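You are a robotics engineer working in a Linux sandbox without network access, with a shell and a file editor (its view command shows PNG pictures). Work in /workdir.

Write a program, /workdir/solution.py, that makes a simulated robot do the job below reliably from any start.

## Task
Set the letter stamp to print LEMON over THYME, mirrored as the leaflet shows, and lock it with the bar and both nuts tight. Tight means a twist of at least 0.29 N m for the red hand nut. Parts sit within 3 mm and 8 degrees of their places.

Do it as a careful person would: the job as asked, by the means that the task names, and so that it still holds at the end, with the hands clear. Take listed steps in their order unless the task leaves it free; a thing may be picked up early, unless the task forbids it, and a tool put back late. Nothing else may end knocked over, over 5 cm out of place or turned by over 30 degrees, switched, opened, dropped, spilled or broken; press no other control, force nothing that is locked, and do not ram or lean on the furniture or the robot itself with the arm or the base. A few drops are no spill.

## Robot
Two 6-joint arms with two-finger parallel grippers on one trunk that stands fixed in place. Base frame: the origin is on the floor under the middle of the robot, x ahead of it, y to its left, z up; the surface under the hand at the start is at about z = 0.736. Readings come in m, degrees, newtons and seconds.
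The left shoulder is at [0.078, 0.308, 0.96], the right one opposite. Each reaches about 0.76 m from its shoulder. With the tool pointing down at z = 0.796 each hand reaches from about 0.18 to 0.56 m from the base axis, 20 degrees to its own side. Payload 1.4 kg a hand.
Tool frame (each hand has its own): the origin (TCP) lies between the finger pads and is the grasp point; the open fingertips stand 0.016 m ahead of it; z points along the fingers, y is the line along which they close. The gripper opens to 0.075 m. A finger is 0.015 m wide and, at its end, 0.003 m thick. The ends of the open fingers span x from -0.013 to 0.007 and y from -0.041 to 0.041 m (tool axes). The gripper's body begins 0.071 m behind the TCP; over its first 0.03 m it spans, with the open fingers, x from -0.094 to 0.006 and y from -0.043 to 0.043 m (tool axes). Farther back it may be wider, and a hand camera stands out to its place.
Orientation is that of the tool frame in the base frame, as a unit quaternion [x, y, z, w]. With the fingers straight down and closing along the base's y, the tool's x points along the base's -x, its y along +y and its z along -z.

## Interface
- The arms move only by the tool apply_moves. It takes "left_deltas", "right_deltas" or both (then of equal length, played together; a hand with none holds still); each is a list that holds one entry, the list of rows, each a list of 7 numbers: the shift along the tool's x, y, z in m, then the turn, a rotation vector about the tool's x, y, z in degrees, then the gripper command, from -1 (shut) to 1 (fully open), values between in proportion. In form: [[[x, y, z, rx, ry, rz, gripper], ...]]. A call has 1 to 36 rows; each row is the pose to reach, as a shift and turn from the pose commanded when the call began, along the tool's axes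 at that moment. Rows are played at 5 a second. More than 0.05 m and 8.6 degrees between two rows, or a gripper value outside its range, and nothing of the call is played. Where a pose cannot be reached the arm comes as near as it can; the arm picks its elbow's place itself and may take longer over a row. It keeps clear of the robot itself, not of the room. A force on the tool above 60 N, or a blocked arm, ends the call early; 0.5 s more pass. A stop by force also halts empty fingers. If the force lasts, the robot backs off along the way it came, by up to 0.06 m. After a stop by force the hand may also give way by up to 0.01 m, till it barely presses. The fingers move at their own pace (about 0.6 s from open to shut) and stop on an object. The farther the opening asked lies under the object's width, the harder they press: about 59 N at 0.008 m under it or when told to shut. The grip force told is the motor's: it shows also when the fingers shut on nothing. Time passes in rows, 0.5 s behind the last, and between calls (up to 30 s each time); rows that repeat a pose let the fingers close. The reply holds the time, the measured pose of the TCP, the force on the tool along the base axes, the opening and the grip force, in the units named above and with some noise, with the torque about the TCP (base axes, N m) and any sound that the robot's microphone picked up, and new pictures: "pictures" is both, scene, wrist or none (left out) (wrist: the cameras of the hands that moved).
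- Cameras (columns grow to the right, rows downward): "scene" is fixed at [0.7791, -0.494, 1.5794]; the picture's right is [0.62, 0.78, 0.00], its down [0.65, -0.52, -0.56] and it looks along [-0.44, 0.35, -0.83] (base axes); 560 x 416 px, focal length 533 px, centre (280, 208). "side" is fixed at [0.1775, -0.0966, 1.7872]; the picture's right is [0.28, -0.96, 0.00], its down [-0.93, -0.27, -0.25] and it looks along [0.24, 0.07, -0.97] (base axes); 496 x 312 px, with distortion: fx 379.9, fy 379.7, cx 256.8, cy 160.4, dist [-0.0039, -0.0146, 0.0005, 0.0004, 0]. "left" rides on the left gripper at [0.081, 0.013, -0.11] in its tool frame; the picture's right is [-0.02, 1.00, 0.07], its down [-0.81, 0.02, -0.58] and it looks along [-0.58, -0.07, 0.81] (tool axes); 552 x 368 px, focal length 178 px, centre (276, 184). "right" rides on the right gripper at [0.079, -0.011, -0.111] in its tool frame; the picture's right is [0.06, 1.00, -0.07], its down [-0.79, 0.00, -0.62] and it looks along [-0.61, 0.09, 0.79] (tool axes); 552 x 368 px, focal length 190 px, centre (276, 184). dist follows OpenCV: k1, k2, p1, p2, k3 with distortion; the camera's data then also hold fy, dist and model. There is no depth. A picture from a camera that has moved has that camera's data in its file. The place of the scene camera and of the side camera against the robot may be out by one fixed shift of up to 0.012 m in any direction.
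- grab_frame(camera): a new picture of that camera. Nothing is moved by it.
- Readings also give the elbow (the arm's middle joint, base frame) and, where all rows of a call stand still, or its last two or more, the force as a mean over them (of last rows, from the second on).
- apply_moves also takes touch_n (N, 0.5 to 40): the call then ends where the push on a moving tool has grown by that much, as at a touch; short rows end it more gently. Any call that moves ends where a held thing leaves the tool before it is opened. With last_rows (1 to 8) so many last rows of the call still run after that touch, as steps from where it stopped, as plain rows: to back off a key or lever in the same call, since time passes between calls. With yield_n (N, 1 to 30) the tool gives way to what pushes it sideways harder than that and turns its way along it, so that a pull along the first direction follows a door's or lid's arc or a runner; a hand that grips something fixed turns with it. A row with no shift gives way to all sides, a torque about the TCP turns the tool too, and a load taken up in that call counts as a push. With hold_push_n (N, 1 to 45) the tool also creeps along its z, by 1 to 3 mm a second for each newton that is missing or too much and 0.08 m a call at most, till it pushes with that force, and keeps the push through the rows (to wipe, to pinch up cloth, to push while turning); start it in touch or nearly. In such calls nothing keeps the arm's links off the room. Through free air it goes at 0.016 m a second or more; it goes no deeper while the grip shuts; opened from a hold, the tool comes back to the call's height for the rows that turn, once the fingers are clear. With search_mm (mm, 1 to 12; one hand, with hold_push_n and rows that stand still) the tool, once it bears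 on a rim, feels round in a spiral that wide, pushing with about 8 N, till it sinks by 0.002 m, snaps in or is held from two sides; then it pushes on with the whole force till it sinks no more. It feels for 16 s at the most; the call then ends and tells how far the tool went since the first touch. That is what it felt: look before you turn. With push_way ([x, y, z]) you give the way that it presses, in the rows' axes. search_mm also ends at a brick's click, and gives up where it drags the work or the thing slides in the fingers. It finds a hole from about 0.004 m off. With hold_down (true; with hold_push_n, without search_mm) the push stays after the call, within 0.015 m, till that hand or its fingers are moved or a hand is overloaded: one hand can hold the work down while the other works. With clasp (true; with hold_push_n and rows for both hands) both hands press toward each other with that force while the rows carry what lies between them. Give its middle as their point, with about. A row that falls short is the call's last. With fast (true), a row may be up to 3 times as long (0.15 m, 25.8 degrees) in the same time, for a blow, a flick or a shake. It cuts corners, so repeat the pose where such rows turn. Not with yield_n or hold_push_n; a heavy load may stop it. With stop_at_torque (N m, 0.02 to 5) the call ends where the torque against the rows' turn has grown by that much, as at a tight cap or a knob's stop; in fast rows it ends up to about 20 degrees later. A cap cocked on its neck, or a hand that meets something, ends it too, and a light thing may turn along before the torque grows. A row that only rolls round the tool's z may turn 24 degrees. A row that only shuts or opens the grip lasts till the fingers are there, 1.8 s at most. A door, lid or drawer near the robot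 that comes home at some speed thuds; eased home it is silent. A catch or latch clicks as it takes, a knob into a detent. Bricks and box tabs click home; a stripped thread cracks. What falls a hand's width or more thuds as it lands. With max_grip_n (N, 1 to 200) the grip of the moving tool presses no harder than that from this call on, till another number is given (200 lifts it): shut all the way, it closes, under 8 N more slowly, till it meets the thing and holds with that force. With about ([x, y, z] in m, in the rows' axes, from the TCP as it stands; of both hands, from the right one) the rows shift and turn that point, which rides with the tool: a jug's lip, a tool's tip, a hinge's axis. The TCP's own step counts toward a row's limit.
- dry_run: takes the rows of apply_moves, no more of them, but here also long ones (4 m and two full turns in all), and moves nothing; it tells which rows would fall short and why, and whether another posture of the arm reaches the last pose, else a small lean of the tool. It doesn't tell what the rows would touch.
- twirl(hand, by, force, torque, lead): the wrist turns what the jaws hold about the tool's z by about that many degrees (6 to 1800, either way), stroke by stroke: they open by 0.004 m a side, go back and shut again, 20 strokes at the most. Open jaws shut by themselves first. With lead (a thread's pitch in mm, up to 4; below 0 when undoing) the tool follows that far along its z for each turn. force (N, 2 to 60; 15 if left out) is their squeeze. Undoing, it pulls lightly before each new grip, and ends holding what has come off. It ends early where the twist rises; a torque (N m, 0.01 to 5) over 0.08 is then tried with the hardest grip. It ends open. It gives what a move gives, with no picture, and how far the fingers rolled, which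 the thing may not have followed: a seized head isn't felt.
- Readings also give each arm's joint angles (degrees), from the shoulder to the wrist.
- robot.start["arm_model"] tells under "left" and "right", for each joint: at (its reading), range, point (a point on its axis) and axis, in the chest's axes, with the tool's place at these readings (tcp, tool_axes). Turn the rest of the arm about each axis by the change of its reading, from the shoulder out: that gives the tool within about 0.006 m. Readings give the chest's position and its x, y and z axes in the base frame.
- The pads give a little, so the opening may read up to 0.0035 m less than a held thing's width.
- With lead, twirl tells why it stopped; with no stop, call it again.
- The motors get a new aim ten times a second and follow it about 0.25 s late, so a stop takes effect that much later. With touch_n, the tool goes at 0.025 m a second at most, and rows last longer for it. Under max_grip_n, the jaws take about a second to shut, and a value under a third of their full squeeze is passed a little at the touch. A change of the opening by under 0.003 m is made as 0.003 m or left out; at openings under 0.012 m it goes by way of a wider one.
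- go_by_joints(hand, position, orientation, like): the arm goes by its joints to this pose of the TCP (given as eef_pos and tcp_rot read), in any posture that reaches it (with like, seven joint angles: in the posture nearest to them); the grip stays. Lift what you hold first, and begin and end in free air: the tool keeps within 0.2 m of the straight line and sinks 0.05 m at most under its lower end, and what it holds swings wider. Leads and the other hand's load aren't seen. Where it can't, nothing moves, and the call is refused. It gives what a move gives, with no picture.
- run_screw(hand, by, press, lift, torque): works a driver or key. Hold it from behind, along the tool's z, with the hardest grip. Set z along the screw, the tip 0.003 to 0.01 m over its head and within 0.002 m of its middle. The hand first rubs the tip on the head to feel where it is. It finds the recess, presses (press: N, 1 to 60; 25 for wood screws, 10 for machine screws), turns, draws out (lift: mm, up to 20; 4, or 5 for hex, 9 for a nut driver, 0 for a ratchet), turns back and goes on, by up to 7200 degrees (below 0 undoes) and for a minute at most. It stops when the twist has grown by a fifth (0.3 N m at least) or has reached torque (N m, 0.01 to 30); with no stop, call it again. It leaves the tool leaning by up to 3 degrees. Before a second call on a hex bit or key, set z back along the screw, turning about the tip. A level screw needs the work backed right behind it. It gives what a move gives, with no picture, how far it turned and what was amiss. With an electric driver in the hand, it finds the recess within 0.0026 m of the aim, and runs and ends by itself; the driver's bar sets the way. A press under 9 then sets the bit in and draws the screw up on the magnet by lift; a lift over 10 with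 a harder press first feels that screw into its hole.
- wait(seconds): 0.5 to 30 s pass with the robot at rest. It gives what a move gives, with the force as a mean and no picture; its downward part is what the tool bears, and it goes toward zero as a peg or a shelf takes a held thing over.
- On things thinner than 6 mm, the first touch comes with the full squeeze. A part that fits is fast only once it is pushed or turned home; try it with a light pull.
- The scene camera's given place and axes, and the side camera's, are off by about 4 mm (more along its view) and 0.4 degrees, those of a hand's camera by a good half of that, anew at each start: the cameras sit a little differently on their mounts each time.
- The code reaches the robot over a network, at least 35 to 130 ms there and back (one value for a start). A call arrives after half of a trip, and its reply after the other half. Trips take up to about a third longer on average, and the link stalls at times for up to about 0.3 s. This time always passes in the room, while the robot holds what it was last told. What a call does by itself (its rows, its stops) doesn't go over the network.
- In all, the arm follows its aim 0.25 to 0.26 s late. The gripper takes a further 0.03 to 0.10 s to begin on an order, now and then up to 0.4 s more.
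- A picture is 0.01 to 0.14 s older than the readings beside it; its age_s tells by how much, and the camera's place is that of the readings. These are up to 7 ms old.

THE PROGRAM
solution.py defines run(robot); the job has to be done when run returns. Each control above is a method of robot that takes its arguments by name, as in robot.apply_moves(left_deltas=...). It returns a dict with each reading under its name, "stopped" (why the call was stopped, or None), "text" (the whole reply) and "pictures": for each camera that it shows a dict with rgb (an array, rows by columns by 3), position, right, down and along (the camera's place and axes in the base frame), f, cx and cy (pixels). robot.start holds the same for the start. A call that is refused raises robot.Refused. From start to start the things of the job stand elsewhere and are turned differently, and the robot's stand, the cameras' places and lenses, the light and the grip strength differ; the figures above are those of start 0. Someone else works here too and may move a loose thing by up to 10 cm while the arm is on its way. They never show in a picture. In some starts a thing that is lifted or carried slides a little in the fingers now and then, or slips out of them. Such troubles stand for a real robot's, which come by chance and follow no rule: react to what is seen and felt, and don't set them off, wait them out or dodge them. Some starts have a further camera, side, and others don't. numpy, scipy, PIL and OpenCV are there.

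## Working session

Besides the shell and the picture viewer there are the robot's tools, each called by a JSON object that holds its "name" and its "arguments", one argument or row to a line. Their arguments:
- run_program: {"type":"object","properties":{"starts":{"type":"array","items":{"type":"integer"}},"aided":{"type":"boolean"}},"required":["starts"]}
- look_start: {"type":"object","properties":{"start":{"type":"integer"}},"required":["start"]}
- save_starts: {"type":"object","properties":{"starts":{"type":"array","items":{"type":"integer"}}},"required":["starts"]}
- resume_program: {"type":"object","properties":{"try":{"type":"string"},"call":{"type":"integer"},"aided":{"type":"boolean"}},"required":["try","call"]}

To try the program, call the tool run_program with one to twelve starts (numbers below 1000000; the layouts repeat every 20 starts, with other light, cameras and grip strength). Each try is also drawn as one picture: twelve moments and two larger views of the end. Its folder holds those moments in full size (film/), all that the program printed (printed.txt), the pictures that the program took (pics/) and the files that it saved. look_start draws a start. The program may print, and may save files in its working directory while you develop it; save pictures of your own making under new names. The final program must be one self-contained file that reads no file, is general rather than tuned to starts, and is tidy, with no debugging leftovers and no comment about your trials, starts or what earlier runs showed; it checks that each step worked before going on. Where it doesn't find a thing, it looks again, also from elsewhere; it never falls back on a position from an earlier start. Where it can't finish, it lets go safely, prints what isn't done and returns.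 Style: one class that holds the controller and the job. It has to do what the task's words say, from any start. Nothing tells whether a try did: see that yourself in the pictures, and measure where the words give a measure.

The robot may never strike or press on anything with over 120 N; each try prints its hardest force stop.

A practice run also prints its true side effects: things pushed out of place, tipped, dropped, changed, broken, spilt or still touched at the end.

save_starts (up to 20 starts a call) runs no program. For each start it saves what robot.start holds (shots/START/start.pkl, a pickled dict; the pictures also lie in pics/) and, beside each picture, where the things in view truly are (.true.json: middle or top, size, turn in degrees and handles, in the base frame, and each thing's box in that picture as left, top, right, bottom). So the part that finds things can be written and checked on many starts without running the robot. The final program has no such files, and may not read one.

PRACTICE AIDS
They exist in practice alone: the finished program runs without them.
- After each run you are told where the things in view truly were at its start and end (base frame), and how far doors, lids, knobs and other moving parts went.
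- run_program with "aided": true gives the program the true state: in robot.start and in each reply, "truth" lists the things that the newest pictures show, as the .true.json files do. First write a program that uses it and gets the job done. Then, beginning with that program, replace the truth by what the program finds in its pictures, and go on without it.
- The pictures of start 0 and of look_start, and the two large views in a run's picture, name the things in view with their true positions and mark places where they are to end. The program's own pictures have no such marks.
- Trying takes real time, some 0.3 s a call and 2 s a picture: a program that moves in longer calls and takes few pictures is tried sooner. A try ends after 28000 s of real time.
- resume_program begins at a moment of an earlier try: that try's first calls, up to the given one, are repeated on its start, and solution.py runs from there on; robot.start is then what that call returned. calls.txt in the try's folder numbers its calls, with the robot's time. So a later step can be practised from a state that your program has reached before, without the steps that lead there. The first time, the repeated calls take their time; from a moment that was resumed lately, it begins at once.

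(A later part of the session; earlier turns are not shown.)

View /workdir/dev/a.png

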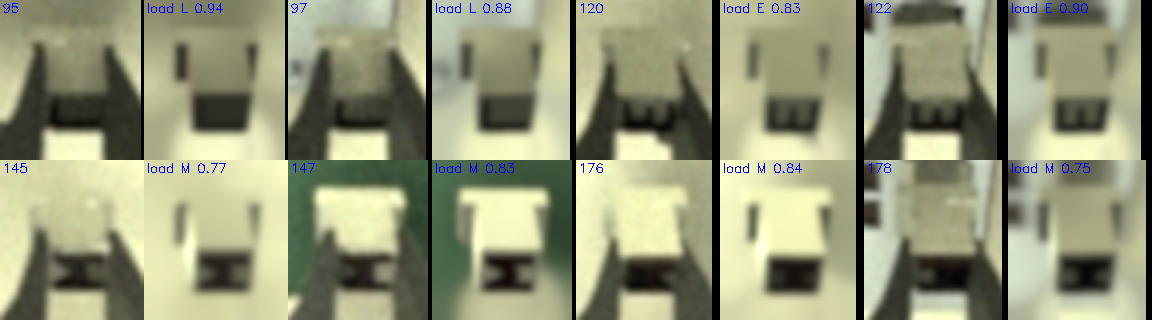

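```bash
cd /workdir && ls && ls dev src runs && cat src/p1_geom.py src/p2_shapes.py
```

```text
__pycache__
dev
pics
runs
shots
solution.py
src
start0
dev:
a.png
b.png
base.py
blocks.pkl
c.png
crop.py
e1.py
e2.py
e3.py
e4.py
e5.py
e6.py
e7.py
e8.py
g1.py
k1.py
k_1.pkl
k_13.pkl
k_14.pkl
k_17.pkl
k_3.pkl
k_6.pkl
known.pkl
lay.py
lib0.py
mk.sh
mont.py
o1.txt
o2.txt
obs.pkl
par.sh
pv.py
rec.py
rs.py
sn.py
st_14.pkl
st_17.pkl
sv_1.pkl
sv_13.pkl
sv_14.pkl
sv_17.pkl
sv_3.pkl
sv_6.pkl
t1.py
t10.py
t11.py
t12.py
t13.py
t14.py
t15.py
t16.py
t17.py
t18.py
t19.py
t2.py
t20.py
t21.py
t22.py
t3.py
t4.py
t5.py
t6.py
t7.py
t8.py
t9.py
truth.py
tv_1.pkl
tv_13.pkl
tv_14.pkl
tv_17.pkl
tv_3.pkl
tv_6.pkl
v0.py
v1.py
v2.py
v3.py
x_ins.py
x_survey.py

runs:
002_start14
003_start0
004_start0
005_start0
006_start0
007_start0
008_start0
009_start0
010_start0
010_start1
010_start2
010_start3
010_start4
010_start5
010_start6
010_start7
010_start8
010_start9
011_start0
011_start1
011_start3
011_start8
012_start2
012_start4
012_start9
013_start12
013_start13
013_start14
013_start17
013_start3
013_start6
014_start1
014_start13
014_start14
014_start17
014_start3
014_start6
015_start14
015_start17
016_start0
017_start0

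src:
p1_geom.py
p2_shapes.py
p3_vision.py
p4_plan.py
p5_job.py
p6_look.py
p7_plan.py
p8_do.py
"""Sets the letter stamp: two rows of type, the lock bar and both hand nuts.

Lengths are in metres and angles in degrees; the parts' shapes are in millimetres at nominal size.
"""
from functools import lru_cache
from itertools import product
from types import SimpleNamespace

import cv2
import numpy as np
from scipy import ndimage
from scipy.optimize import least_squares
from scipy.spatial.transform import Rotation

# ---------------------------------------------------------------- poses


def turn(axis, angle):
    """Turn about axis 0, 1 or 2 as a 4x4 pose; an array of angles gives an array of poses."""
    angle = np.radians(angle)
    i, j = (axis + 1) % 3, (axis + 2) % 3
    pose = np.tile(np.eye(4), np.shape(angle) + (1, 1))
    pose[..., i, i] = pose[..., j, j] = np.cos(angle)
    pose[..., j, i] = np.sin(angle)
    pose[..., i, j] = -np.sin(angle)
    return pose


def shift(x=0.0, y=0.0, z=0.0):
    """Shift as a 4x4 pose; arrays give an array of poses."""
    offset = np.stack(np.broadcast_arrays(x, y, z), -1)
    pose = np.tile(np.eye(4), offset.shape[:-1] + (1, 1))
    pose[..., :3, 3] = offset
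    return pose


def from_vector(vector):
    """Pose from a shift and a rotation vector."""
    pose = np.eye(4)
    pose[:3, 3] = vector[:3]
    pose[:3, :3] = cv2.Rodrigues(np.radians(np.asarray(vector[3:6], float)))[0]
    return pose


def to_vector(pose):
    """Shift and rotation vector of a pose."""
    spin = Rotation.from_matrix(pose[..., :3, :3]).as_rotvec(degrees=True)
    return np.concatenate([pose[..., :3, 3], spin], -1)


def apply(pose, points):
    return np.asarray(points) @ pose[:3, :3].T + pose[:3, 3]


def heading(vector):
    return np.degrees(np.arctan2(vector[1], vector[0]))


def wrap(angle, period=360.0):
    return (angle + period / 2) % period - period / 2


inv = np.linalg.inv
norm = np.linalg.norm
DOWN = turn(1, 180)

# ---------------------------------------------------------------- the arms

HANDS = ("left", "right")
ARM_BASE = {"left": np.array([0.06, 0.3, 0.96]), "right": np.array([0.06, -0.3, 0.96])}
SHOULDER, UPPER_ARM, FOREARM, WRIST, TOOL = 0.02, 0.264, (0.245, 0.06), 0.074, (0.044, 0.1663)
JOINT_LOW = np.array([-100, -60, 24, -84, 20, -114])
JOINT_HIGH = np.array([100, 112, 168, 85, 160, 114])


def forward(hand, joints):
    """Tool poses for joint angles, both arms counted with the signs of the right one."""
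    q = np.moveaxis(np.asarray(joints, float), -1, 0)
    return (shift(*ARM_BASE[hand]) @ turn(2, q[0]) @ shift(SHOULDER) @ turn(1, q[1])
            @ shift(z=UPPER_ARM) @ turn(1, q[2] - 90) @ shift(FOREARM[0], 0, FOREARM[1])
            @ turn(1, q[3] - 90) @ shift(z=-WRIST) @ turn(0, 90 - q[4]) @ turn(2, -q[5])
            @ shift(-TOOL[0], 0, -TOOL[1]) @ DOWN)


def inverse(hand, poses):
    """Joint angles for tool poses; out of reach, the elbow comes out straight."""
    x, y, z, tcp = (np.moveaxis(poses[..., :3, k], -1, 0) for k in range(4))
    wrist = [tcp[k] - TOOL[1] * z[k] - TOOL[0] * x[k] - ARM_BASE[hand][k] for k in range(3)]
    swing = np.arctan2(wrist[1], wrist[0])
    c, s = np.cos(swing), np.sin(swing)
    pitch = np.arctan2(-z[0] * c - z[1] * s, -z[2])
    lean = np.arcsin(np.clip(z[0] * s - z[1] * c, -1, 1))
    ahead = np.array([c * np.cos(pitch), s * np.cos(pitch), -np.sin(pitch)])
    roll = np.arctan2((y * ahead).sum(0), -(x * ahead).sum(0))
    out = np.hypot(wrist[0], wrist[1]) + WRIST * np.sin(pitch) - SHOULDER
    up = wrist[2] + WRIST * np.cos(pitch)
    lower = np.hypot(*FOREARM)
    bend = np.arccos(np.clip((out**2 + up**2 - UPPER_ARM**2 - lower**2) / (2 * UPPER_ARM * lower), -1, 1))
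    shoulder = np.arctan2(out, up) - np.arctan2(lower * np.sin(bend), UPPER_ARM + lower * np.cos(bend))
    elbow = bend + np.arctan2(FOREARM[1], FOREARM[0])
    return np.degrees(np.stack([swing, shoulder, elbow, pitch - shoulder - elbow + np.pi, lean + np.pi / 2, roll], -1))


def within_limits(joints):
    return ((joints > JOINT_LOW) & (joints < JOINT_HIGH)).all(-1)


# ---------------------------------------------------------------- the parts' shapes

MM = 0.001
PLATE, STUD, POCKET_DEPTH, PITCH, ROW, STUD_X = 32.0, 17.0, 8.0, 16.5, 17.0, 72.0
FOOT, STEM, STEM_SIZE = 8.0, 30.5, (13.6, 15.8)
SIZE = {"block": (13.6, 24.0, 33.0), "nut": (25.2, 25.2, 13.0), "bar": (167.6, 16.2, 8.0),
        "stamp": (180.0, 80.0, PLATE)}
MAT = 4.0
ROWS = {"LEMON": ROW, "THYME": -ROW}
SYMMETRY = {"nut": 60, "bar": 180, "stamp": 180, "O": 180, "N": 180, "H": 180, "?": 180}

# Name and place on the stamp of each part, in the leaflet's order; mirrored, the words run from right to left.
SEATS = ([(letter, (2 - k) * PITCH, y, PLATE - POCKET_DEPTH) for word, y in ROWS.items() for k, letter in enumerate(word)]
         + [("bar", 0.0, 0.0, PLATE)] + [("nut", x, 0.0, PLATE + SIZE["bar"][2]) for x in (STUD_X, -STUD_X)])


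def rectangle(length, width, x=0.0, y=0.0):
    return np.array([(1, 1), (-1, 1), (-1, -1), (1, -1)]) * [length / 2, width / 2] + [x, y]


def circle(radius, x=0.0, count=12):
    angle = np.linspace(0, 2 * np.pi, count, endpoint=False)
    return np.stack([x + radius * np.cos(angle), radius * np.sin(angle)], 1)


# The strokes of each letter as it prints; the type carries their mirror image.
STROKES = {
    "L": [[(-1, 1), (-1, -1), (0.9, -1)]],
    "E": [[(1, 1), (-1, 1), (-1, -1), (1, -1)], [(-1, 0), (0.5, 0)]],
    "M": [[(-1, -1), (-1, 1), (0, -0.3), (1, 1), (1, -1)]],
    "O": [circle(1.0)[np.arange(13) % 12]],
    "N": [[(-1, -1), (-1, 1), (1, -1), (1, 1)]],
    "T": [[(-1, 1), (1, 1)], [(0, 1), (0, -1)]],
    "H": [[(-1, 1), (-1, -1)], [(1, 1), (1, -1)], [(-1, 0), (1, 0)]],
    "Y": [[(-1, 1), (0, -0.1), (1, 1)], [(0, -0.1), (0, -1)]],
    "A": [[(-1, -1), (0, 1), (1, -1)], [(-0.7, -0.4), (0.7, -0.4)]],
    "R": [[(-1, -1), (-1, 1), (0.6, 1), (1, 0.5), (0.6, 0), (-1, 0)], [(0, 0), (1, -1)]],
}
LETTER_SPAN, STROKE_WIDTH, STROKE_END = (4.25, 5.65), 1.9, 0.6


def letter_outlines(letter):
    outlines = []
    for line in STROKES.get(letter, STROKES["O"]):
        points = np.array(line) * LETTER_SPAN * [-1, 1]
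            stroke = rectangle(norm(b - a) + 2 * STROKE_END, STROKE_WIDTH)
            outlines.append(stroke @ turn(2, heading(b - a))[:2, :2].T + (a + b) / 2)
    return outlines


# Colours against the table's, in linear light.
COLOUR = {"cream": (1.0, 1.0, 1.0), "ink": (0.08, 0.06, 0.07), "wood": (0.12, 0.06, 0.05), "steel": (1.0, 1.1, 1.7),
          "brass": (0.9, 0.5, 0.06), "red": (0.8, 0.08, 0.1), "hole": (0.06, 0.04, 0.04), "rim": (0.25, 0.2, 0.2)}

# Least and most that a part's red and blue may be against its green, as logarithms.
TINT = {"block": [(-0.35, -0.95), (0.65, 0.25)], "nut": [(1.1, -3), (5, 2)], "bar": [(-0.2, -4), (1.3, -0.7)],
        "stamp": [(-1, -1), (1, 1)]}


def layers_of(name):
    """A part as layers from the bottom up: outlines, lower and upper height, material."""
    length, width, height = SIZE[kind_of(name)]
    if name == "stamp":
        pockets = [rectangle(14.6, 25.0, k * PITCH, y) for k in range(-2, 3) for y in ROWS.values()]
        plate, floor = [rectangle(172.0, 72.0)], PLATE - POCKET_DEPTH
        return [([rectangle(length, width)], 0, floor, "wood"), (plate, floor, PLATE, "rim"),
                (plate, PLATE, PLATE, "steel"), (pockets, PLATE, PLATE, "hole")]
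    if name == "bar":
        outline = rectangle(length - 8, width - 8).repeat(3, 0) + circle(4.2) @ turn(2, -15)[:2, :2]
        return [([outline], 0, height, "brass"), ([circle(3.5, x) for x in (-STUD_X, STUD_X)], height, height, "hole")]
    if name == "nut":
        lobes = circle(12.75 - 1.25 * np.cos(np.arange(36) * np.pi / 3), count=36)
        return [([circle(8.0)], 0, 3, "red"), ([lobes], 3, height, "red"), ([circle(3.5)], height, height, "hole")]
    return [([rectangle(length, width)], 0, FOOT, "cream"), ([rectangle(*STEM_SIZE)], FOOT, STEM, "cream"),
            (letter_outlines(name), STEM, height, "ink")]


def kind_of(name):
    """Blocks are named by their letter, or "?" while it is unread; other parts by their kind."""
    return name if name in SIZE else "block"


def build_shape(layers, scale):
    """Flat faces of a stack of layers; faces of one material that look the same way share a shade."""
    faces, shades = [], {}
    for outlines, low, high, material in layers:
        for outline in outlines if high > low else ():
            for a, b in zip(outline, np.roll(outline, -1, 0)):
                normal = np.array([b[1] - a[1], a[0] - b[0], 0]) / norm(b - a)
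                way = "top" if material == "ink" else round(heading(normal) / 90) % 4
                faces.append(([(*a, low), (*b, low), (*b, high), (*a, high)], normal, (material, way), (low + high) / 2))
        for outline in outlines:
            faces.append(([(*p, high) for p in outline], (0, 0, 1), (material, "top"), (low + high) / 2))
            if low == 0:
                faces.append(([(*p, low) for p in outline], (0, 0, -1), (material, "bottom"), high / 2))
    corners, normals, keys, levels = zip(*faces)
    shade = np.array([shades.setdefault(key, len(shades)) for key in keys])
    points, first = np.concatenate(corners) * scale * MM, np.cumsum([0] + [len(c) for c in corners])
    colours = np.array([np.multiply(COLOUR[material], 1.0 if way == "top" else 0.55) for material, way in shades])
    return SimpleNamespace(points=points, first=first, normals=np.array(normals, float), shade=shade, colours=colours,
                           offsets=(points[first[:-1]] * normals).sum(1), levels=np.array(levels) * scale * MM)


@lru_cache(maxsize=None)
def shape_of(name, scale, fitted=()):
    """Shape of a part, with the parts (name, x, y, z) that have been fitted to it."""
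    stack = {}
    for part, x, y, z in ((name, 0, 0, 0),) + fitted:
        for outlines, low, high, material in layers_of(part):
            low, high = (max(h + z, PLATE) if z else h for h in (low, high))
            stack.setdefault((low, high, material), []).extend(outline + [x, y] for outline in outlines)
    return build_shape([(outlines, *key) for key, outlines in stack.items()], scale)


def finger_corners(side, opening):
    """Corners of one wedge-shaped finger in the tool frame."""
    sections = [(16, -3, 6, 3), (0, -13, 7, 6), (-67, -68, 15, 28)]
    return np.array([(x * MM, side * (opening / 2 + y * MM), z * MM)
                     for z, back, front, thick in sections for x in (back, front) for y in (0, thick)])
```

```bash
cd /workdir && cat src/p3_vision.py src/p4_plan.py
```

```text
# ---------------------------------------------------------------- pictures

LINEAR_LIGHT = ((np.arange(256) / 255) ** 2.2).astype(np.float32)


def blur(image, sigma):
    return cv2.GaussianBlur(image, (0, 0), sigma).reshape(image.shape)


def disc(radius):
    return cv2.getStructuringElement(cv2.MORPH_ELLIPSE, (2 * radius + 1,) * 2)


def masked_blur(image, mask, sigma, elsewhere=None):
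    """Local mean of a colour image over the pixels of the mask alone."""
    weight = mask.astype(np.float32)[..., None]
    return (blur(image * weight, sigma) + 0.01 * (image if elsewhere is None else elsewhere)) / (blur(weight, sigma) + 0.01)


def fill_in(image, mask, sigma):
    """The colours under the mask, carried out over the whole image."""
    overall = image[mask].mean(0) if mask.any() else image.mean((0, 1))
    return masked_blur(image, mask, sigma, masked_blur(image, mask, 3 * sigma, overall))


def correlation(a, b):
    if len(a) < 8:
        return 0.0
    a, b = a - a.mean(), b - b.mean()
    return float(a @ b / (norm(a) * norm(b) + 1e-9))


def camera_pose(picture):
    u, _, v = np.linalg.svd(np.array([picture["right"], picture["down"], picture["along"]]).T)
    pose = shift(*picture["position"])
    pose[:3, :3] = u @ v
    return pose


def make_view(picture, pose):
    """A picture in linear light, with its lens, its pose and the mask of what is not hidden."""
    lens = np.array([[picture["f"], 0, picture["cx"] - 0.5], [0, picture["f"], picture["cy"] - 0.5], [0, 0, 1]])
    light = blur(LINEAR_LIGHT[np.asarray(picture["rgb"])], 0.7)
    return SimpleNamespace(light=light, lens=lens, pose=pose, clear=np.ones(light.shape[:2], np.uint8))


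def shrink(view, factor):
    if factor == 1:
        return view
    light = blur(view.light, 0.75 * factor)[::factor, ::factor]
    clear = cv2.erode(view.clear, disc(factor))[::factor, ::factor]
    return SimpleNamespace(light=light, clear=clear, pose=view.pose, lens=view.lens / [[factor], [factor], [1]])


def project(lens, points):
    """Pixels of points that are given in the camera's frame."""
    return (points / np.maximum(points[..., 2:], 0.005))[..., :2] * lens[0, 0] + lens[:2, 2]


def hide(view, corners):
    """Takes a convex body out of a view's mask."""
    hull = cv2.convexHull(np.round(project(view.lens, apply(inv(view.pose), corners))).astype(np.int32))
    cv2.fillConvexPoly(view.clear, hull, 0)
    cv2.polylines(view.clear, [hull], True, 0, 2)


def render(shape, pose, lens, size, fine):
    """Number of the face (from 1) at each pixel, on a grid `fine` times finer; pose is in the camera's frame."""
    eye = inv(pose)[:3, 3]
    corners = np.round(((project(lens, apply(pose, shape.points)) + 0.5) * fine - 0.5) * 16).astype(np.int32)
    image = np.zeros((size[1] * fine, size[0] * fine), np.uint16)
    order = np.argsort(-abs(shape.levels - eye[2]), kind="stable")
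    for k in order[(shape.normals @ eye > shape.offsets)[order]]:
        cv2.fillPoly(image, [corners[shape.first[k]:shape.first[k + 1]]], int(k) + 1, shift=4)
    return image


def compare(view, shape, pose, softness):
    """Renders a shape at a pose and compares it with the picture; None where too little of it is in view.

    The background is carried in from around the shape, and each shade gets the colour that suits the picture
    best. `slopes` tells how the rendering changes as the shape moves, bright areas bleed and edges soften.
    """
    pose = inv(view.pose) @ pose
    points = apply(pose, shape.points)
    corners = project(view.lens, points)
    low = np.maximum(corners.min(0).astype(int) - 8, 0)
    high = np.minimum(corners.max(0).astype(int) + 9, view.clear.shape[::-1])
    if (high - low).min() < 14 or points[:, 2].min() < 0.02:
        return None
    size, window = tuple((high - low).tolist()), np.s_[low[1]:high[1], low[0]:high[0]]
    light, clear, lens = view.light[window], view.clear[window] > 0, view.lens.copy()
    lens[:2, 2] -= low
    fine = 7 if size[0] * size[1] < 10000 else 5
    faces = render(shape, pose, lens, size, fine)
    shades = np.append(0, shape.shade + 1).astype(np.uint8).take(faces)
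    cover = np.dstack([cv2.resize(cv2.inRange(shades, k, k), size, interpolation=cv2.INTER_AREA)
                       for k in range(len(shape.colours) + 1)])
    near = cv2.dilate((cover[..., 0] < 200).astype(np.uint8), disc(2)) > 0
    used = near & clear
    if used.sum() < 40:
        return None

    cover = blur(cover.astype(np.float32) / 255, softness**0.5)
    behind = fill_in(light, clear & ~near, 1.5)
    gain = 1 / (masked_blur(light, clear, 3.0).mean(2, keepdims=True) + 0.003)
    known, largest = cover[..., :1] * behind, 1 + cover[..., 1:].sum((0, 1)).argmax()
    pure = cv2.erode(((cover[..., largest] > 0.9) & clear).astype(np.uint8), disc(1)) > 0
    if pure.sum() > 150:
        known = known + cover[..., [largest]] * (fill_in(light, pure, 3.0) - light[pure].mean(0))
    share, rest = (cover[..., 1:] * gain)[used], ((light - known) * gain)[used]
    ridge = 0.01 * gain.mean()**2
    colours = np.linalg.solve(share.T @ share + ridge * np.eye(share.shape[1]), share.T @ rest + ridge * light[used].mean(0))
    dark = shape.colours.max(1) < 0.3
    body = np.average(colours[~dark], 0, share.sum(0)[~dark] + 1e-6).clip(0.001)
    colours[dark] = np.minimum(colours[dark], 0.35 * body.max())
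    model = known + cover[..., 1:] @ np.maximum(colours, 0).astype(np.float32)
    error, contrast = (((image - masked_blur(image, used, 2.0)) * gain)[used] for image in (light - model, light - behind))

    face = faces[fine // 2::fine, fine // 2::fine].astype(int) - 1
    rays = np.dstack([*np.meshgrid(*map(np.arange, size)), np.ones(face.shape)]) @ inv(lens).T
    facing = np.minimum((rays * (shape.normals @ pose[:3, :3].T)[face]).sum(2), -1e-6)
    depth = np.where(face >= 0, (shape.offsets - shape.normals @ inv(pose)[:3, 3])[face] / facing, np.inf)
    depth = cv2.erode(depth.clip(points[:, 2].min(), points[:, 2].max()), disc(2))[used][:, None, None]
    rays = rays[used][:, None]
    across, down = ((cv2.Scharr(model, -1, *way, scale=1 / 32) * gain)[used] for way in ((1, 0), (0, 1)))
    push = np.dstack([-across, -down, across * rays[..., 0] + down * rays[..., 1]]) * lens[0, 0] / depth
    twist = np.cross(rays * depth - pose[:3, 3], push)
    slopes = np.dstack([push @ view.pose[:3, :3].T * MM, np.radians(twist @ view.pose[:3, :3].T),
                        np.hypot(across, down), (cv2.Laplacian(model, -1) * gain)[used]])
    marks = used & (cover[..., 1:][..., dark].sum(2) > 0.05) & (cover[..., 0] < 0.15)
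    detail = correlation(light[marks].sum(1), model[marks].sum(1))
    compare.debug = (light, model, used)  #dev
    return SimpleNamespace(error=error, contrast=contrast, slopes=slopes.reshape(-1, 8), seen=used.sum() / near.sum(),
                           detail=detail, tint=np.log(body[::2] / body[1]))


def fit(view, shape, guess, spread, stages=(1,), steps=7):
    """Moves a shape until its rendering matches the picture, which is first shrunk by each factor of `stages`.

    `spread` is how far the guess may be off, in mm and degrees along the axes of the view's frame. The result
    holds the pose, the share of the local contrast that it explains, and how firmly the picture fixes the pose.
    """
    result = SimpleNamespace(pose=guess, score=0.0, firmness=np.zeros((6, 6)), seen=0.0, detail=0.0, tint=np.zeros(2))
    prior, moved = np.diag(np.append(1 / np.square(spread), [0, 0])), np.zeros(8)
    for factor in stages:
        small, softness = shrink(view, factor), 0.9
        for _ in range(steps * factor):
            match = compare(small, shape, result.pose, softness)
            if match is None:
                result.score = 0.0
                break
            misfit = (match.error**2).mean(1)
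            weight = np.repeat(1 / (1 + misfit / (8 * misfit.mean() + 1e-9)), 3) / (30 * misfit.mean() + 1e-4)
            normal = match.slopes.T @ (match.slopes * weight[:, None]) + np.diag([0] * 6 + [10, 10])
            step = np.linalg.solve(normal + prior, match.slopes.T @ (match.error.ravel() * weight) - prior @ moved)
            moved += step
            softness = np.clip(softness + 2 * step[7], 0.45, 1.6)
            result.pose = (shift(*guess[:3, 3]) @ from_vector(moved[:6] * [MM, MM, MM, 1, 1, 1])
                           @ shift(*-guess[:3, 3]) @ guess)
            unexplained = match.error.ravel() - match.slopes[:, 6:] @ step[6:].clip(-0.25, 0.25)
            result.score = max(0.0, 1 - (unexplained**2).sum() / ((match.contrast**2).sum() + 1e-9))
            result.firmness = normal[:6, :6] - normal[:6, 6:] @ inv(normal[6:, 6:]) @ normal[6:, :6]
            result.seen, result.detail, result.tint = match.seen, match.detail, match.tint
            result.debug = compare.debug  #dev
            if step[:6] @ result.firmness @ step[:6] < 0.1 / factor:
                break
    return result


def plan_view(view, centre, reach, cell):
    """The picture laid on the level plane through `centre`: colours, mask and the place of each cell."""
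    steps = np.arange(-round(reach / cell), round(reach / cell) + 1) * cell
    places = np.dstack(np.meshgrid(steps, -steps) + (np.zeros((len(steps),) * 2),)) + centre
    pixels = project(view.lens, apply(inv(view.pose), places)).astype(np.float32)
    light = cv2.remap(view.light, pixels, None, cv2.INTER_LINEAR, borderMode=cv2.BORDER_REPLICATE)
    return light + 0.002, cv2.remap(view.clear, pixels, None, cv2.INTER_NEAREST) > 0, places


def plan_sketch(shape, pose, centre, eye, count, cell):
    """What plan_view would show of a shape on the bare table, seen from `eye`."""
    offset = (eye - centre) / cell
    lens = np.array([[offset[2], 0, count + offset[0]], [0, offset[2], count - offset[1]], [0, 0, 1]])
    size = (2 * count + 1,) * 2
    faces = render(shape, inv(shift(*eye) @ turn(0, 180)) @ pose, lens, size, 4)
    colours = np.vstack([(0.9, 0.9, 0.9), shape.colours[shape.shade]]).astype(np.float32)
    return blur(cv2.resize(colours.take(faces, 0), size, interpolation=cv2.INTER_AREA), 0.9)


def peaks(scores, least, radius, count):
    rows, columns = np.nonzero((scores > least) & (scores == cv2.dilate(scores, disc(radius))))
    return sorted(zip(rows, columns), key=lambda at: -scores[at])[:count]


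def seek(view, shape, poses, height, reach, cell, count=1):
    """Rough poses: each of `poses` is slid over the level plane at `height`, by up to `reach`."""
    def features(light, clear):
        tone = np.log(light) @ np.float32([[0, 1, 0], [0.6, -1, -1], [0, 0, 1]])
        return (tone - masked_blur(tone, clear, 4.0)) * clear[..., None]

    centre = np.array([*poses[0][:2, 3], height])
    half = int(norm(shape.points[:, :2], axis=1).max() / cell) + 7
    light, clear, places = plan_view(view, centre, reach + half * cell, cell)
    image, scores = features(light, clear), []
    for pose in poses:
        sketch = plan_sketch(shape, pose, centre, view.pose[:3, 3], half, cell)
        pattern = features(sketch, np.ones(sketch.shape[:2], bool))
        covered = cv2.dilate((abs(sketch - 0.9).max(2) > 0.05).astype(np.float32), disc(4))
        energy = cv2.matchTemplate((image**2).sum(2) + 0.02, covered, cv2.TM_CCORR)
        scores.append(cv2.matchTemplate(image, pattern, cv2.TM_CCORR) / np.sqrt(energy) / norm(pattern))
    best, scores = np.argmax(scores, 0), np.max(scores, 0)
    return [(scores[at], shift(*places[half:, half:][at] - centre) @ poses[best[at]]) for at in peaks(scores, 0.25, 5, count)]


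@lru_cache(maxsize=None)
def letter_patterns():
    """Every letter at every turn, as seen from straight above."""
    keys = list(product(STROKES, range(0, 360, 12)))
    top = np.array([0, 0, SIZE["block"][2] * MM])
    patterns = np.sqrt([plan_sketch(shape_of(letter, 1.0), turn(2, yaw), top, top * 100, 8, MM).mean(2)[disc(8) > 0]
                        for letter, yaw in keys])
    patterns -= patterns.mean(1, keepdims=True)
    return keys, patterns / norm(patterns, axis=1, keepdims=True)


def seek_letters(view, centre, reach, scale):
    """For each spot round `centre` (on the table) that looks like an upright block, its likeliest letters and poses."""
    rise = np.array([0, 0, (STEM + 1) * scale * MM])
    light, clear, places = plan_view(view, centre + rise, reach + 0.01, scale * MM)
    grey = np.sqrt(light.mean(2))
    strokes = blur(1 - grey / cv2.morphologyEx(grey, cv2.MORPH_CLOSE, disc(5)), 3.0)
    sight = places - view.pose[:3, 3]
    steep = norm(sight[..., :2], axis=2) < -1.6 * sight[..., 2]
    inside = cv2.erode(clear.astype(np.uint8), disc(8), borderValue=0) > 0
    rows, columns = np.nonzero((strokes > 0.035) & steep & inside)
    windows = np.lib.stride_tricks.sliding_window_view(grey, (17, 17))[rows - 8, columns - 8][:, disc(8) > 0]
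    windows = windows - windows.mean(1, keepdims=True)
    keys, patterns = letter_patterns()
    match = (windows / (norm(windows, axis=1, keepdims=True) + 1e-6)) @ patterns.T
    scores, index = np.zeros(grey.shape, np.float32), np.zeros(grey.shape, int)
    scores[rows, columns], index[rows, columns] = match.max(1), np.arange(len(rows))
    spots = []
    for row, column in peaks(scores, 0.6, 8, 25):
        around = np.s_[row - 3:row + 4, column - 3:column + 4]
        local = match[index[around].ravel()] * (scores[around].reshape(-1, 1) > 0)
        by_turn = local.max(0).reshape(len(STROKES), -1)
        by_turn = (by_turn * (by_turn >= ndimage.maximum_filter1d(by_turn, 5, mode="wrap"))).ravel()
        spots.append([(keys[k][0], shift(*places[around].reshape(-1, 3)[local[:, k].argmax()] - rise) @ turn(2, keys[k][1]))
                      for k in np.argsort(-by_turn)[:4] if by_turn[k] > by_turn.max() - 0.15])
    return spots


def lying_poses(centre, scale):
    """A block that has fallen on either of its sides at `centre`, at every turn."""
    length, width, height = np.multiply(SIZE["block"], scale * MM)
    sides = [shift(-height / 2, 0, length / 2) @ turn(1, 90), shift(0, height / 2, 0.55 * width) @ turn(0, 100)]
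    return [shift(*centre) @ turn(2, np.arange(0, 360, 15)) @ side for side in sides]


def sight(view, kind, centre, reach, scale):
    """All upright blocks, lying blocks ("?"), nuts or bars that a picture shows within `reach` of a point under them."""
    def guesses(poses, height, cell):
        found = seek(view, shape_of(kind, scale), poses, centre[2] + height * scale * MM, reach, cell, 4)
        return [[(kind, pose)] for likeness, pose in found if likeness > 0.5]

    if kind == "block":
        spots = seek_letters(view, centre, reach, scale)
    elif kind == "?":
        spots = [spot for poses in lying_poses(centre, scale) for spot in guesses(poses, SIZE["block"][0], 0.0015)]
    else:
        step, cell = (15, 0.0015) if kind == "nut" else (5, 0.003)
        spots = guesses(shift(*centre) @ turn(2, np.arange(0, SYMMETRY[kind], step)), SIZE[kind][2], cell)
    sightings = []
    for spot in spots:
        matches = []
        for name, pose in spot:
            matches.append(match_part(view, name, scale, pose, (6, 6, 4, 2, 2, 10), (3, 1) if kind == "bar" else (1,)))
            if matches[0].quality < 0.35:
                break
        sightings.append(max(matches, key=lambda match: match.quality))
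    return [sighting for sighting in sightings if sighting.quality > 0.5]


def match_part(view, name, scale, guess, spread, stages=(1,), fitted=()):
    """A sighting: the fit of a named part, with its pose in the camera's frame and its quality from 0 to 1."""
    match = fit(view, shape_of(name, scale, fitted), guess, spread, stages)
    least, most = TINT[kind_of(name)]
    quality = match.score * (match.detail if name in STROKES or name == "bar" else 0.9)
    quality *= ((match.tint > least) & (match.tint < most)).all()
    return SimpleNamespace(name=name, view=view, scale=scale, local=inv(view.pose) @ match.pose, quality=quality, **vars(match))


def mosaic(views, centre, cell, measure):
    """Median over the views of a measure that is taken on the logarithm of their plan views, and the cells' places."""
    plans = []
    for view in views:
        light, clear, places = plan_view(view, centre, 0.5, cell)
        ahead, values = apply(inv(view.pose), places), np.atleast_3d(measure(np.log(light)))
        clear = (cv2.erode(clear.astype(np.uint8), disc(2)) > 0) & (norm(ahead, axis=2) < 0.48) & (ahead[..., 2] > 0.05)
        plans.append(np.ma.masked_array(values, np.broadcast_to(~clear[..., None], values.shape)))
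    return np.ma.median(np.ma.stack(plans), 0).filled(0).squeeze(), places


def standing_out(tone):
    """How much each cell differs from its surroundings; straight edges don't count."""
    levels = (255 + 40 * tone).clip(0, 255).astype(np.uint8)
    return blur(cv2.absdiff(levels, cv2.medianBlur(levels, 15)).max(2) / 40, 1.0).clip(0, 1)

# ---------------------------------------------------------------- arm errors and planning

# How far the readings may be off: six joint zeros, sag of four joints (degrees), the camera's mount (mm, degrees).
ERROR_SPREAD = np.array([2, 2, 2, 3, 3, 3, 1, 1.5, 1.5, 1, 2.5, 2.5, 2.5, 0.25, 0.25, 0.25])
JOINT_FRICTION = np.array([0.03, 0.3, 0.0, 0.45, 0.5, 0.57])
VECTOR_UNIT = np.array([MM, MM, MM, 1, 1, 1])
PAD = 0.010
HAND_OUTLINE = np.array([(x, side * y, z) for side in (-1, 1) for x, y, z in (
    (-0.094, 0.047, -0.066), (-0.094, 0.047, -0.1), (0.015, 0.047, -0.066), (0.097, 0.027, -0.095), (0.097, 0.027, -0.125))])


def joint_error(errors, joints):
    """True less read joint angles: a fixed part, and a part that grows with the lever of the arm's weight."""
    q = np.radians(np.moveaxis(joints, -1, 0))
    tool, forearm = -np.sin(q[1] + q[2] + q[3]), np.sin(q[1] + q[2] - 0.24)
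    levers = [0 * tool, np.sin(q[1]) + 0.5 * forearm + 0.2 * tool - 1.2, forearm + 0.4 * tool - 1, tool, np.cos(q[4]), 0 * tool]
    return errors[:6] + np.stack(levers, -1) * np.pad(errors[6:10], 1)


def grid(*axes):
    return [axis.ravel() for axis in np.meshgrid(*axes, indexing="ij")]


def strain(joints):
    """Cost of a posture: it grows near the joints' ends and with a straight elbow, and is infinite beyond."""
    room = np.minimum(joints - JOINT_LOW, JOINT_HIGH - joints) / [10, 10, 30, 6, 20, 12]
    return np.where((room > 0).all(-1), (np.maximum(1 - room, 0)**2).sum(-1), np.inf)


def box_points(low, high, step):
    """Points on the faces of a box."""
    points = np.stack(grid(*(np.linspace(a, b, int((b - a) / step) + 2) for a, b in zip(low, high))), 1)
    return points[((points == low) | (points == high)).any(1)]


def gripper_points(opening):
    """Points on the fingers, the body and the camera of a hand, in its tool frame."""
    parts = [box_points((-0.094, -0.047, -0.1), (0.012, 0.047, -0.066), 0.02),
             box_points((0.067, -0.027, -0.125), (0.097, 0.027, -0.095), 0.02)]
    for side in (-1, 1):
        tip, pad, root = finger_corners(side, opening).reshape(3, 4, 3)
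        rings = np.concatenate([np.linspace(tip, pad, 3, endpoint=False), np.linspace(pad, root, 8)])
        parts += [rings.reshape(-1, 3), (rings[:, :2] + rings[:, 2:]).reshape(-1, 3) / 2]
    return np.concatenate(parts)


def lowest(poses, points):
    """Height of the lowest of the points that ride with each pose."""
    return (poses[..., 2, :3] @ points.T).min(-1) + poses[..., 2, 3]



def ease(count):
    """Shares of a way from 0 to 1, in steps that begin and end gently."""
    return (1 - np.cos(np.linspace(0, np.pi, count + 1))) / 2


def between(begin, end, shares):
    step = to_vector(inv(begin) @ end)
    return np.array([begin @ from_vector(share * step) for share in shares])


def carry_points(poses, points):
    """The points that ride with each of the poses."""
    return points @ np.swapaxes(poses[..., :3, :3], -1, -2) + poses[..., None, :3, 3]


def gap(points, pose, size):
    """Distance from points to a box that stands on the origin of `pose`; below zero inside it."""
    beyond = abs(apply(inv(pose), points) - [0, 0, size[2] / 2]) - size / 2
    return norm(np.maximum(beyond, 0), axis=-1) + np.minimum(beyond.max(-1), 0)


def nearest_turn(name, pose, like):
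    """Of the poses in which a part looks the same, the one that is turned most like another."""
    poses = pose @ turn(2, np.arange(0, 360, SYMMETRY.get(name, 360)))
    return poses[(poses[:, :3, :3] * like[:3, :3]).sum((1, 2)).argmax()]


@lru_cache(maxsize=None)
def grips_of(kind, scale):
    """Ways to hold a part: the tool's poses in its frame, the widths held, and the costs of carrying and of fitting it so.

    A lean above zero tips the hand toward its camera.
    """
    leans, back = [-50, -40, -30, -20, -10, 0, 10, 20, 30, 38, 44, 49], 0
    if kind == "block":
        x, yaw, lean = grid([0], range(0, 360, 90), range(-90, 91, 10))
        z, width, cost = STEM - 6, np.where(yaw % 180, *STEM_SIZE), 0 * x
        fitting = np.select([(yaw == 0) & (abs(lean - 20) <= 10), (yaw == 180) & (abs(lean) <= 20)],
                            [((lean - 17) / 15)**2, 0.7 + (lean / 20)**2], np.inf)
    elif kind == "nut":
        x, yaw, lean, back = grid([0], [90], leans, [0, 0.004, 0.008])
        z, width, cost = 9.5, SIZE["nut"][0] + 0 * x, (back / 0.003)**2
        fitting = np.where((lean == 0) & (back == 0), 0, np.inf)
    elif kind == "bar":
        x, yaw, lean = grid([-55, -25, 0, 25, 55], [0], leans)
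        z, width, cost = 7.5, SIZE["bar"][1] + 0 * x, abs(x) / 50
        fitting = np.where((x == 55) & (abs(lean - 10) <= 10), ((lean - 10) / 15)**2, np.inf)
    else:
        x, yaw, lean = grid([-STUD_X, STUD_X], [yaw for yaw in range(0, 360, 15) if abs(yaw % 180 - 90) <= 45], leans)
        z, width, cost = PLATE + 9, 5 + 0 * x, ((yaw % 180 - 90) / 25)**2
        fitting = cost
    poses = shift(x * scale * MM, 0, z * scale * MM) @ turn(2, yaw) @ shift(-back) @ turn(1, -lean) @ DOWN @ shift(z=-PAD)
    return SimpleNamespace(poses=poses, widths=width * scale * MM, carrying=cost, fitting=fitting)
```

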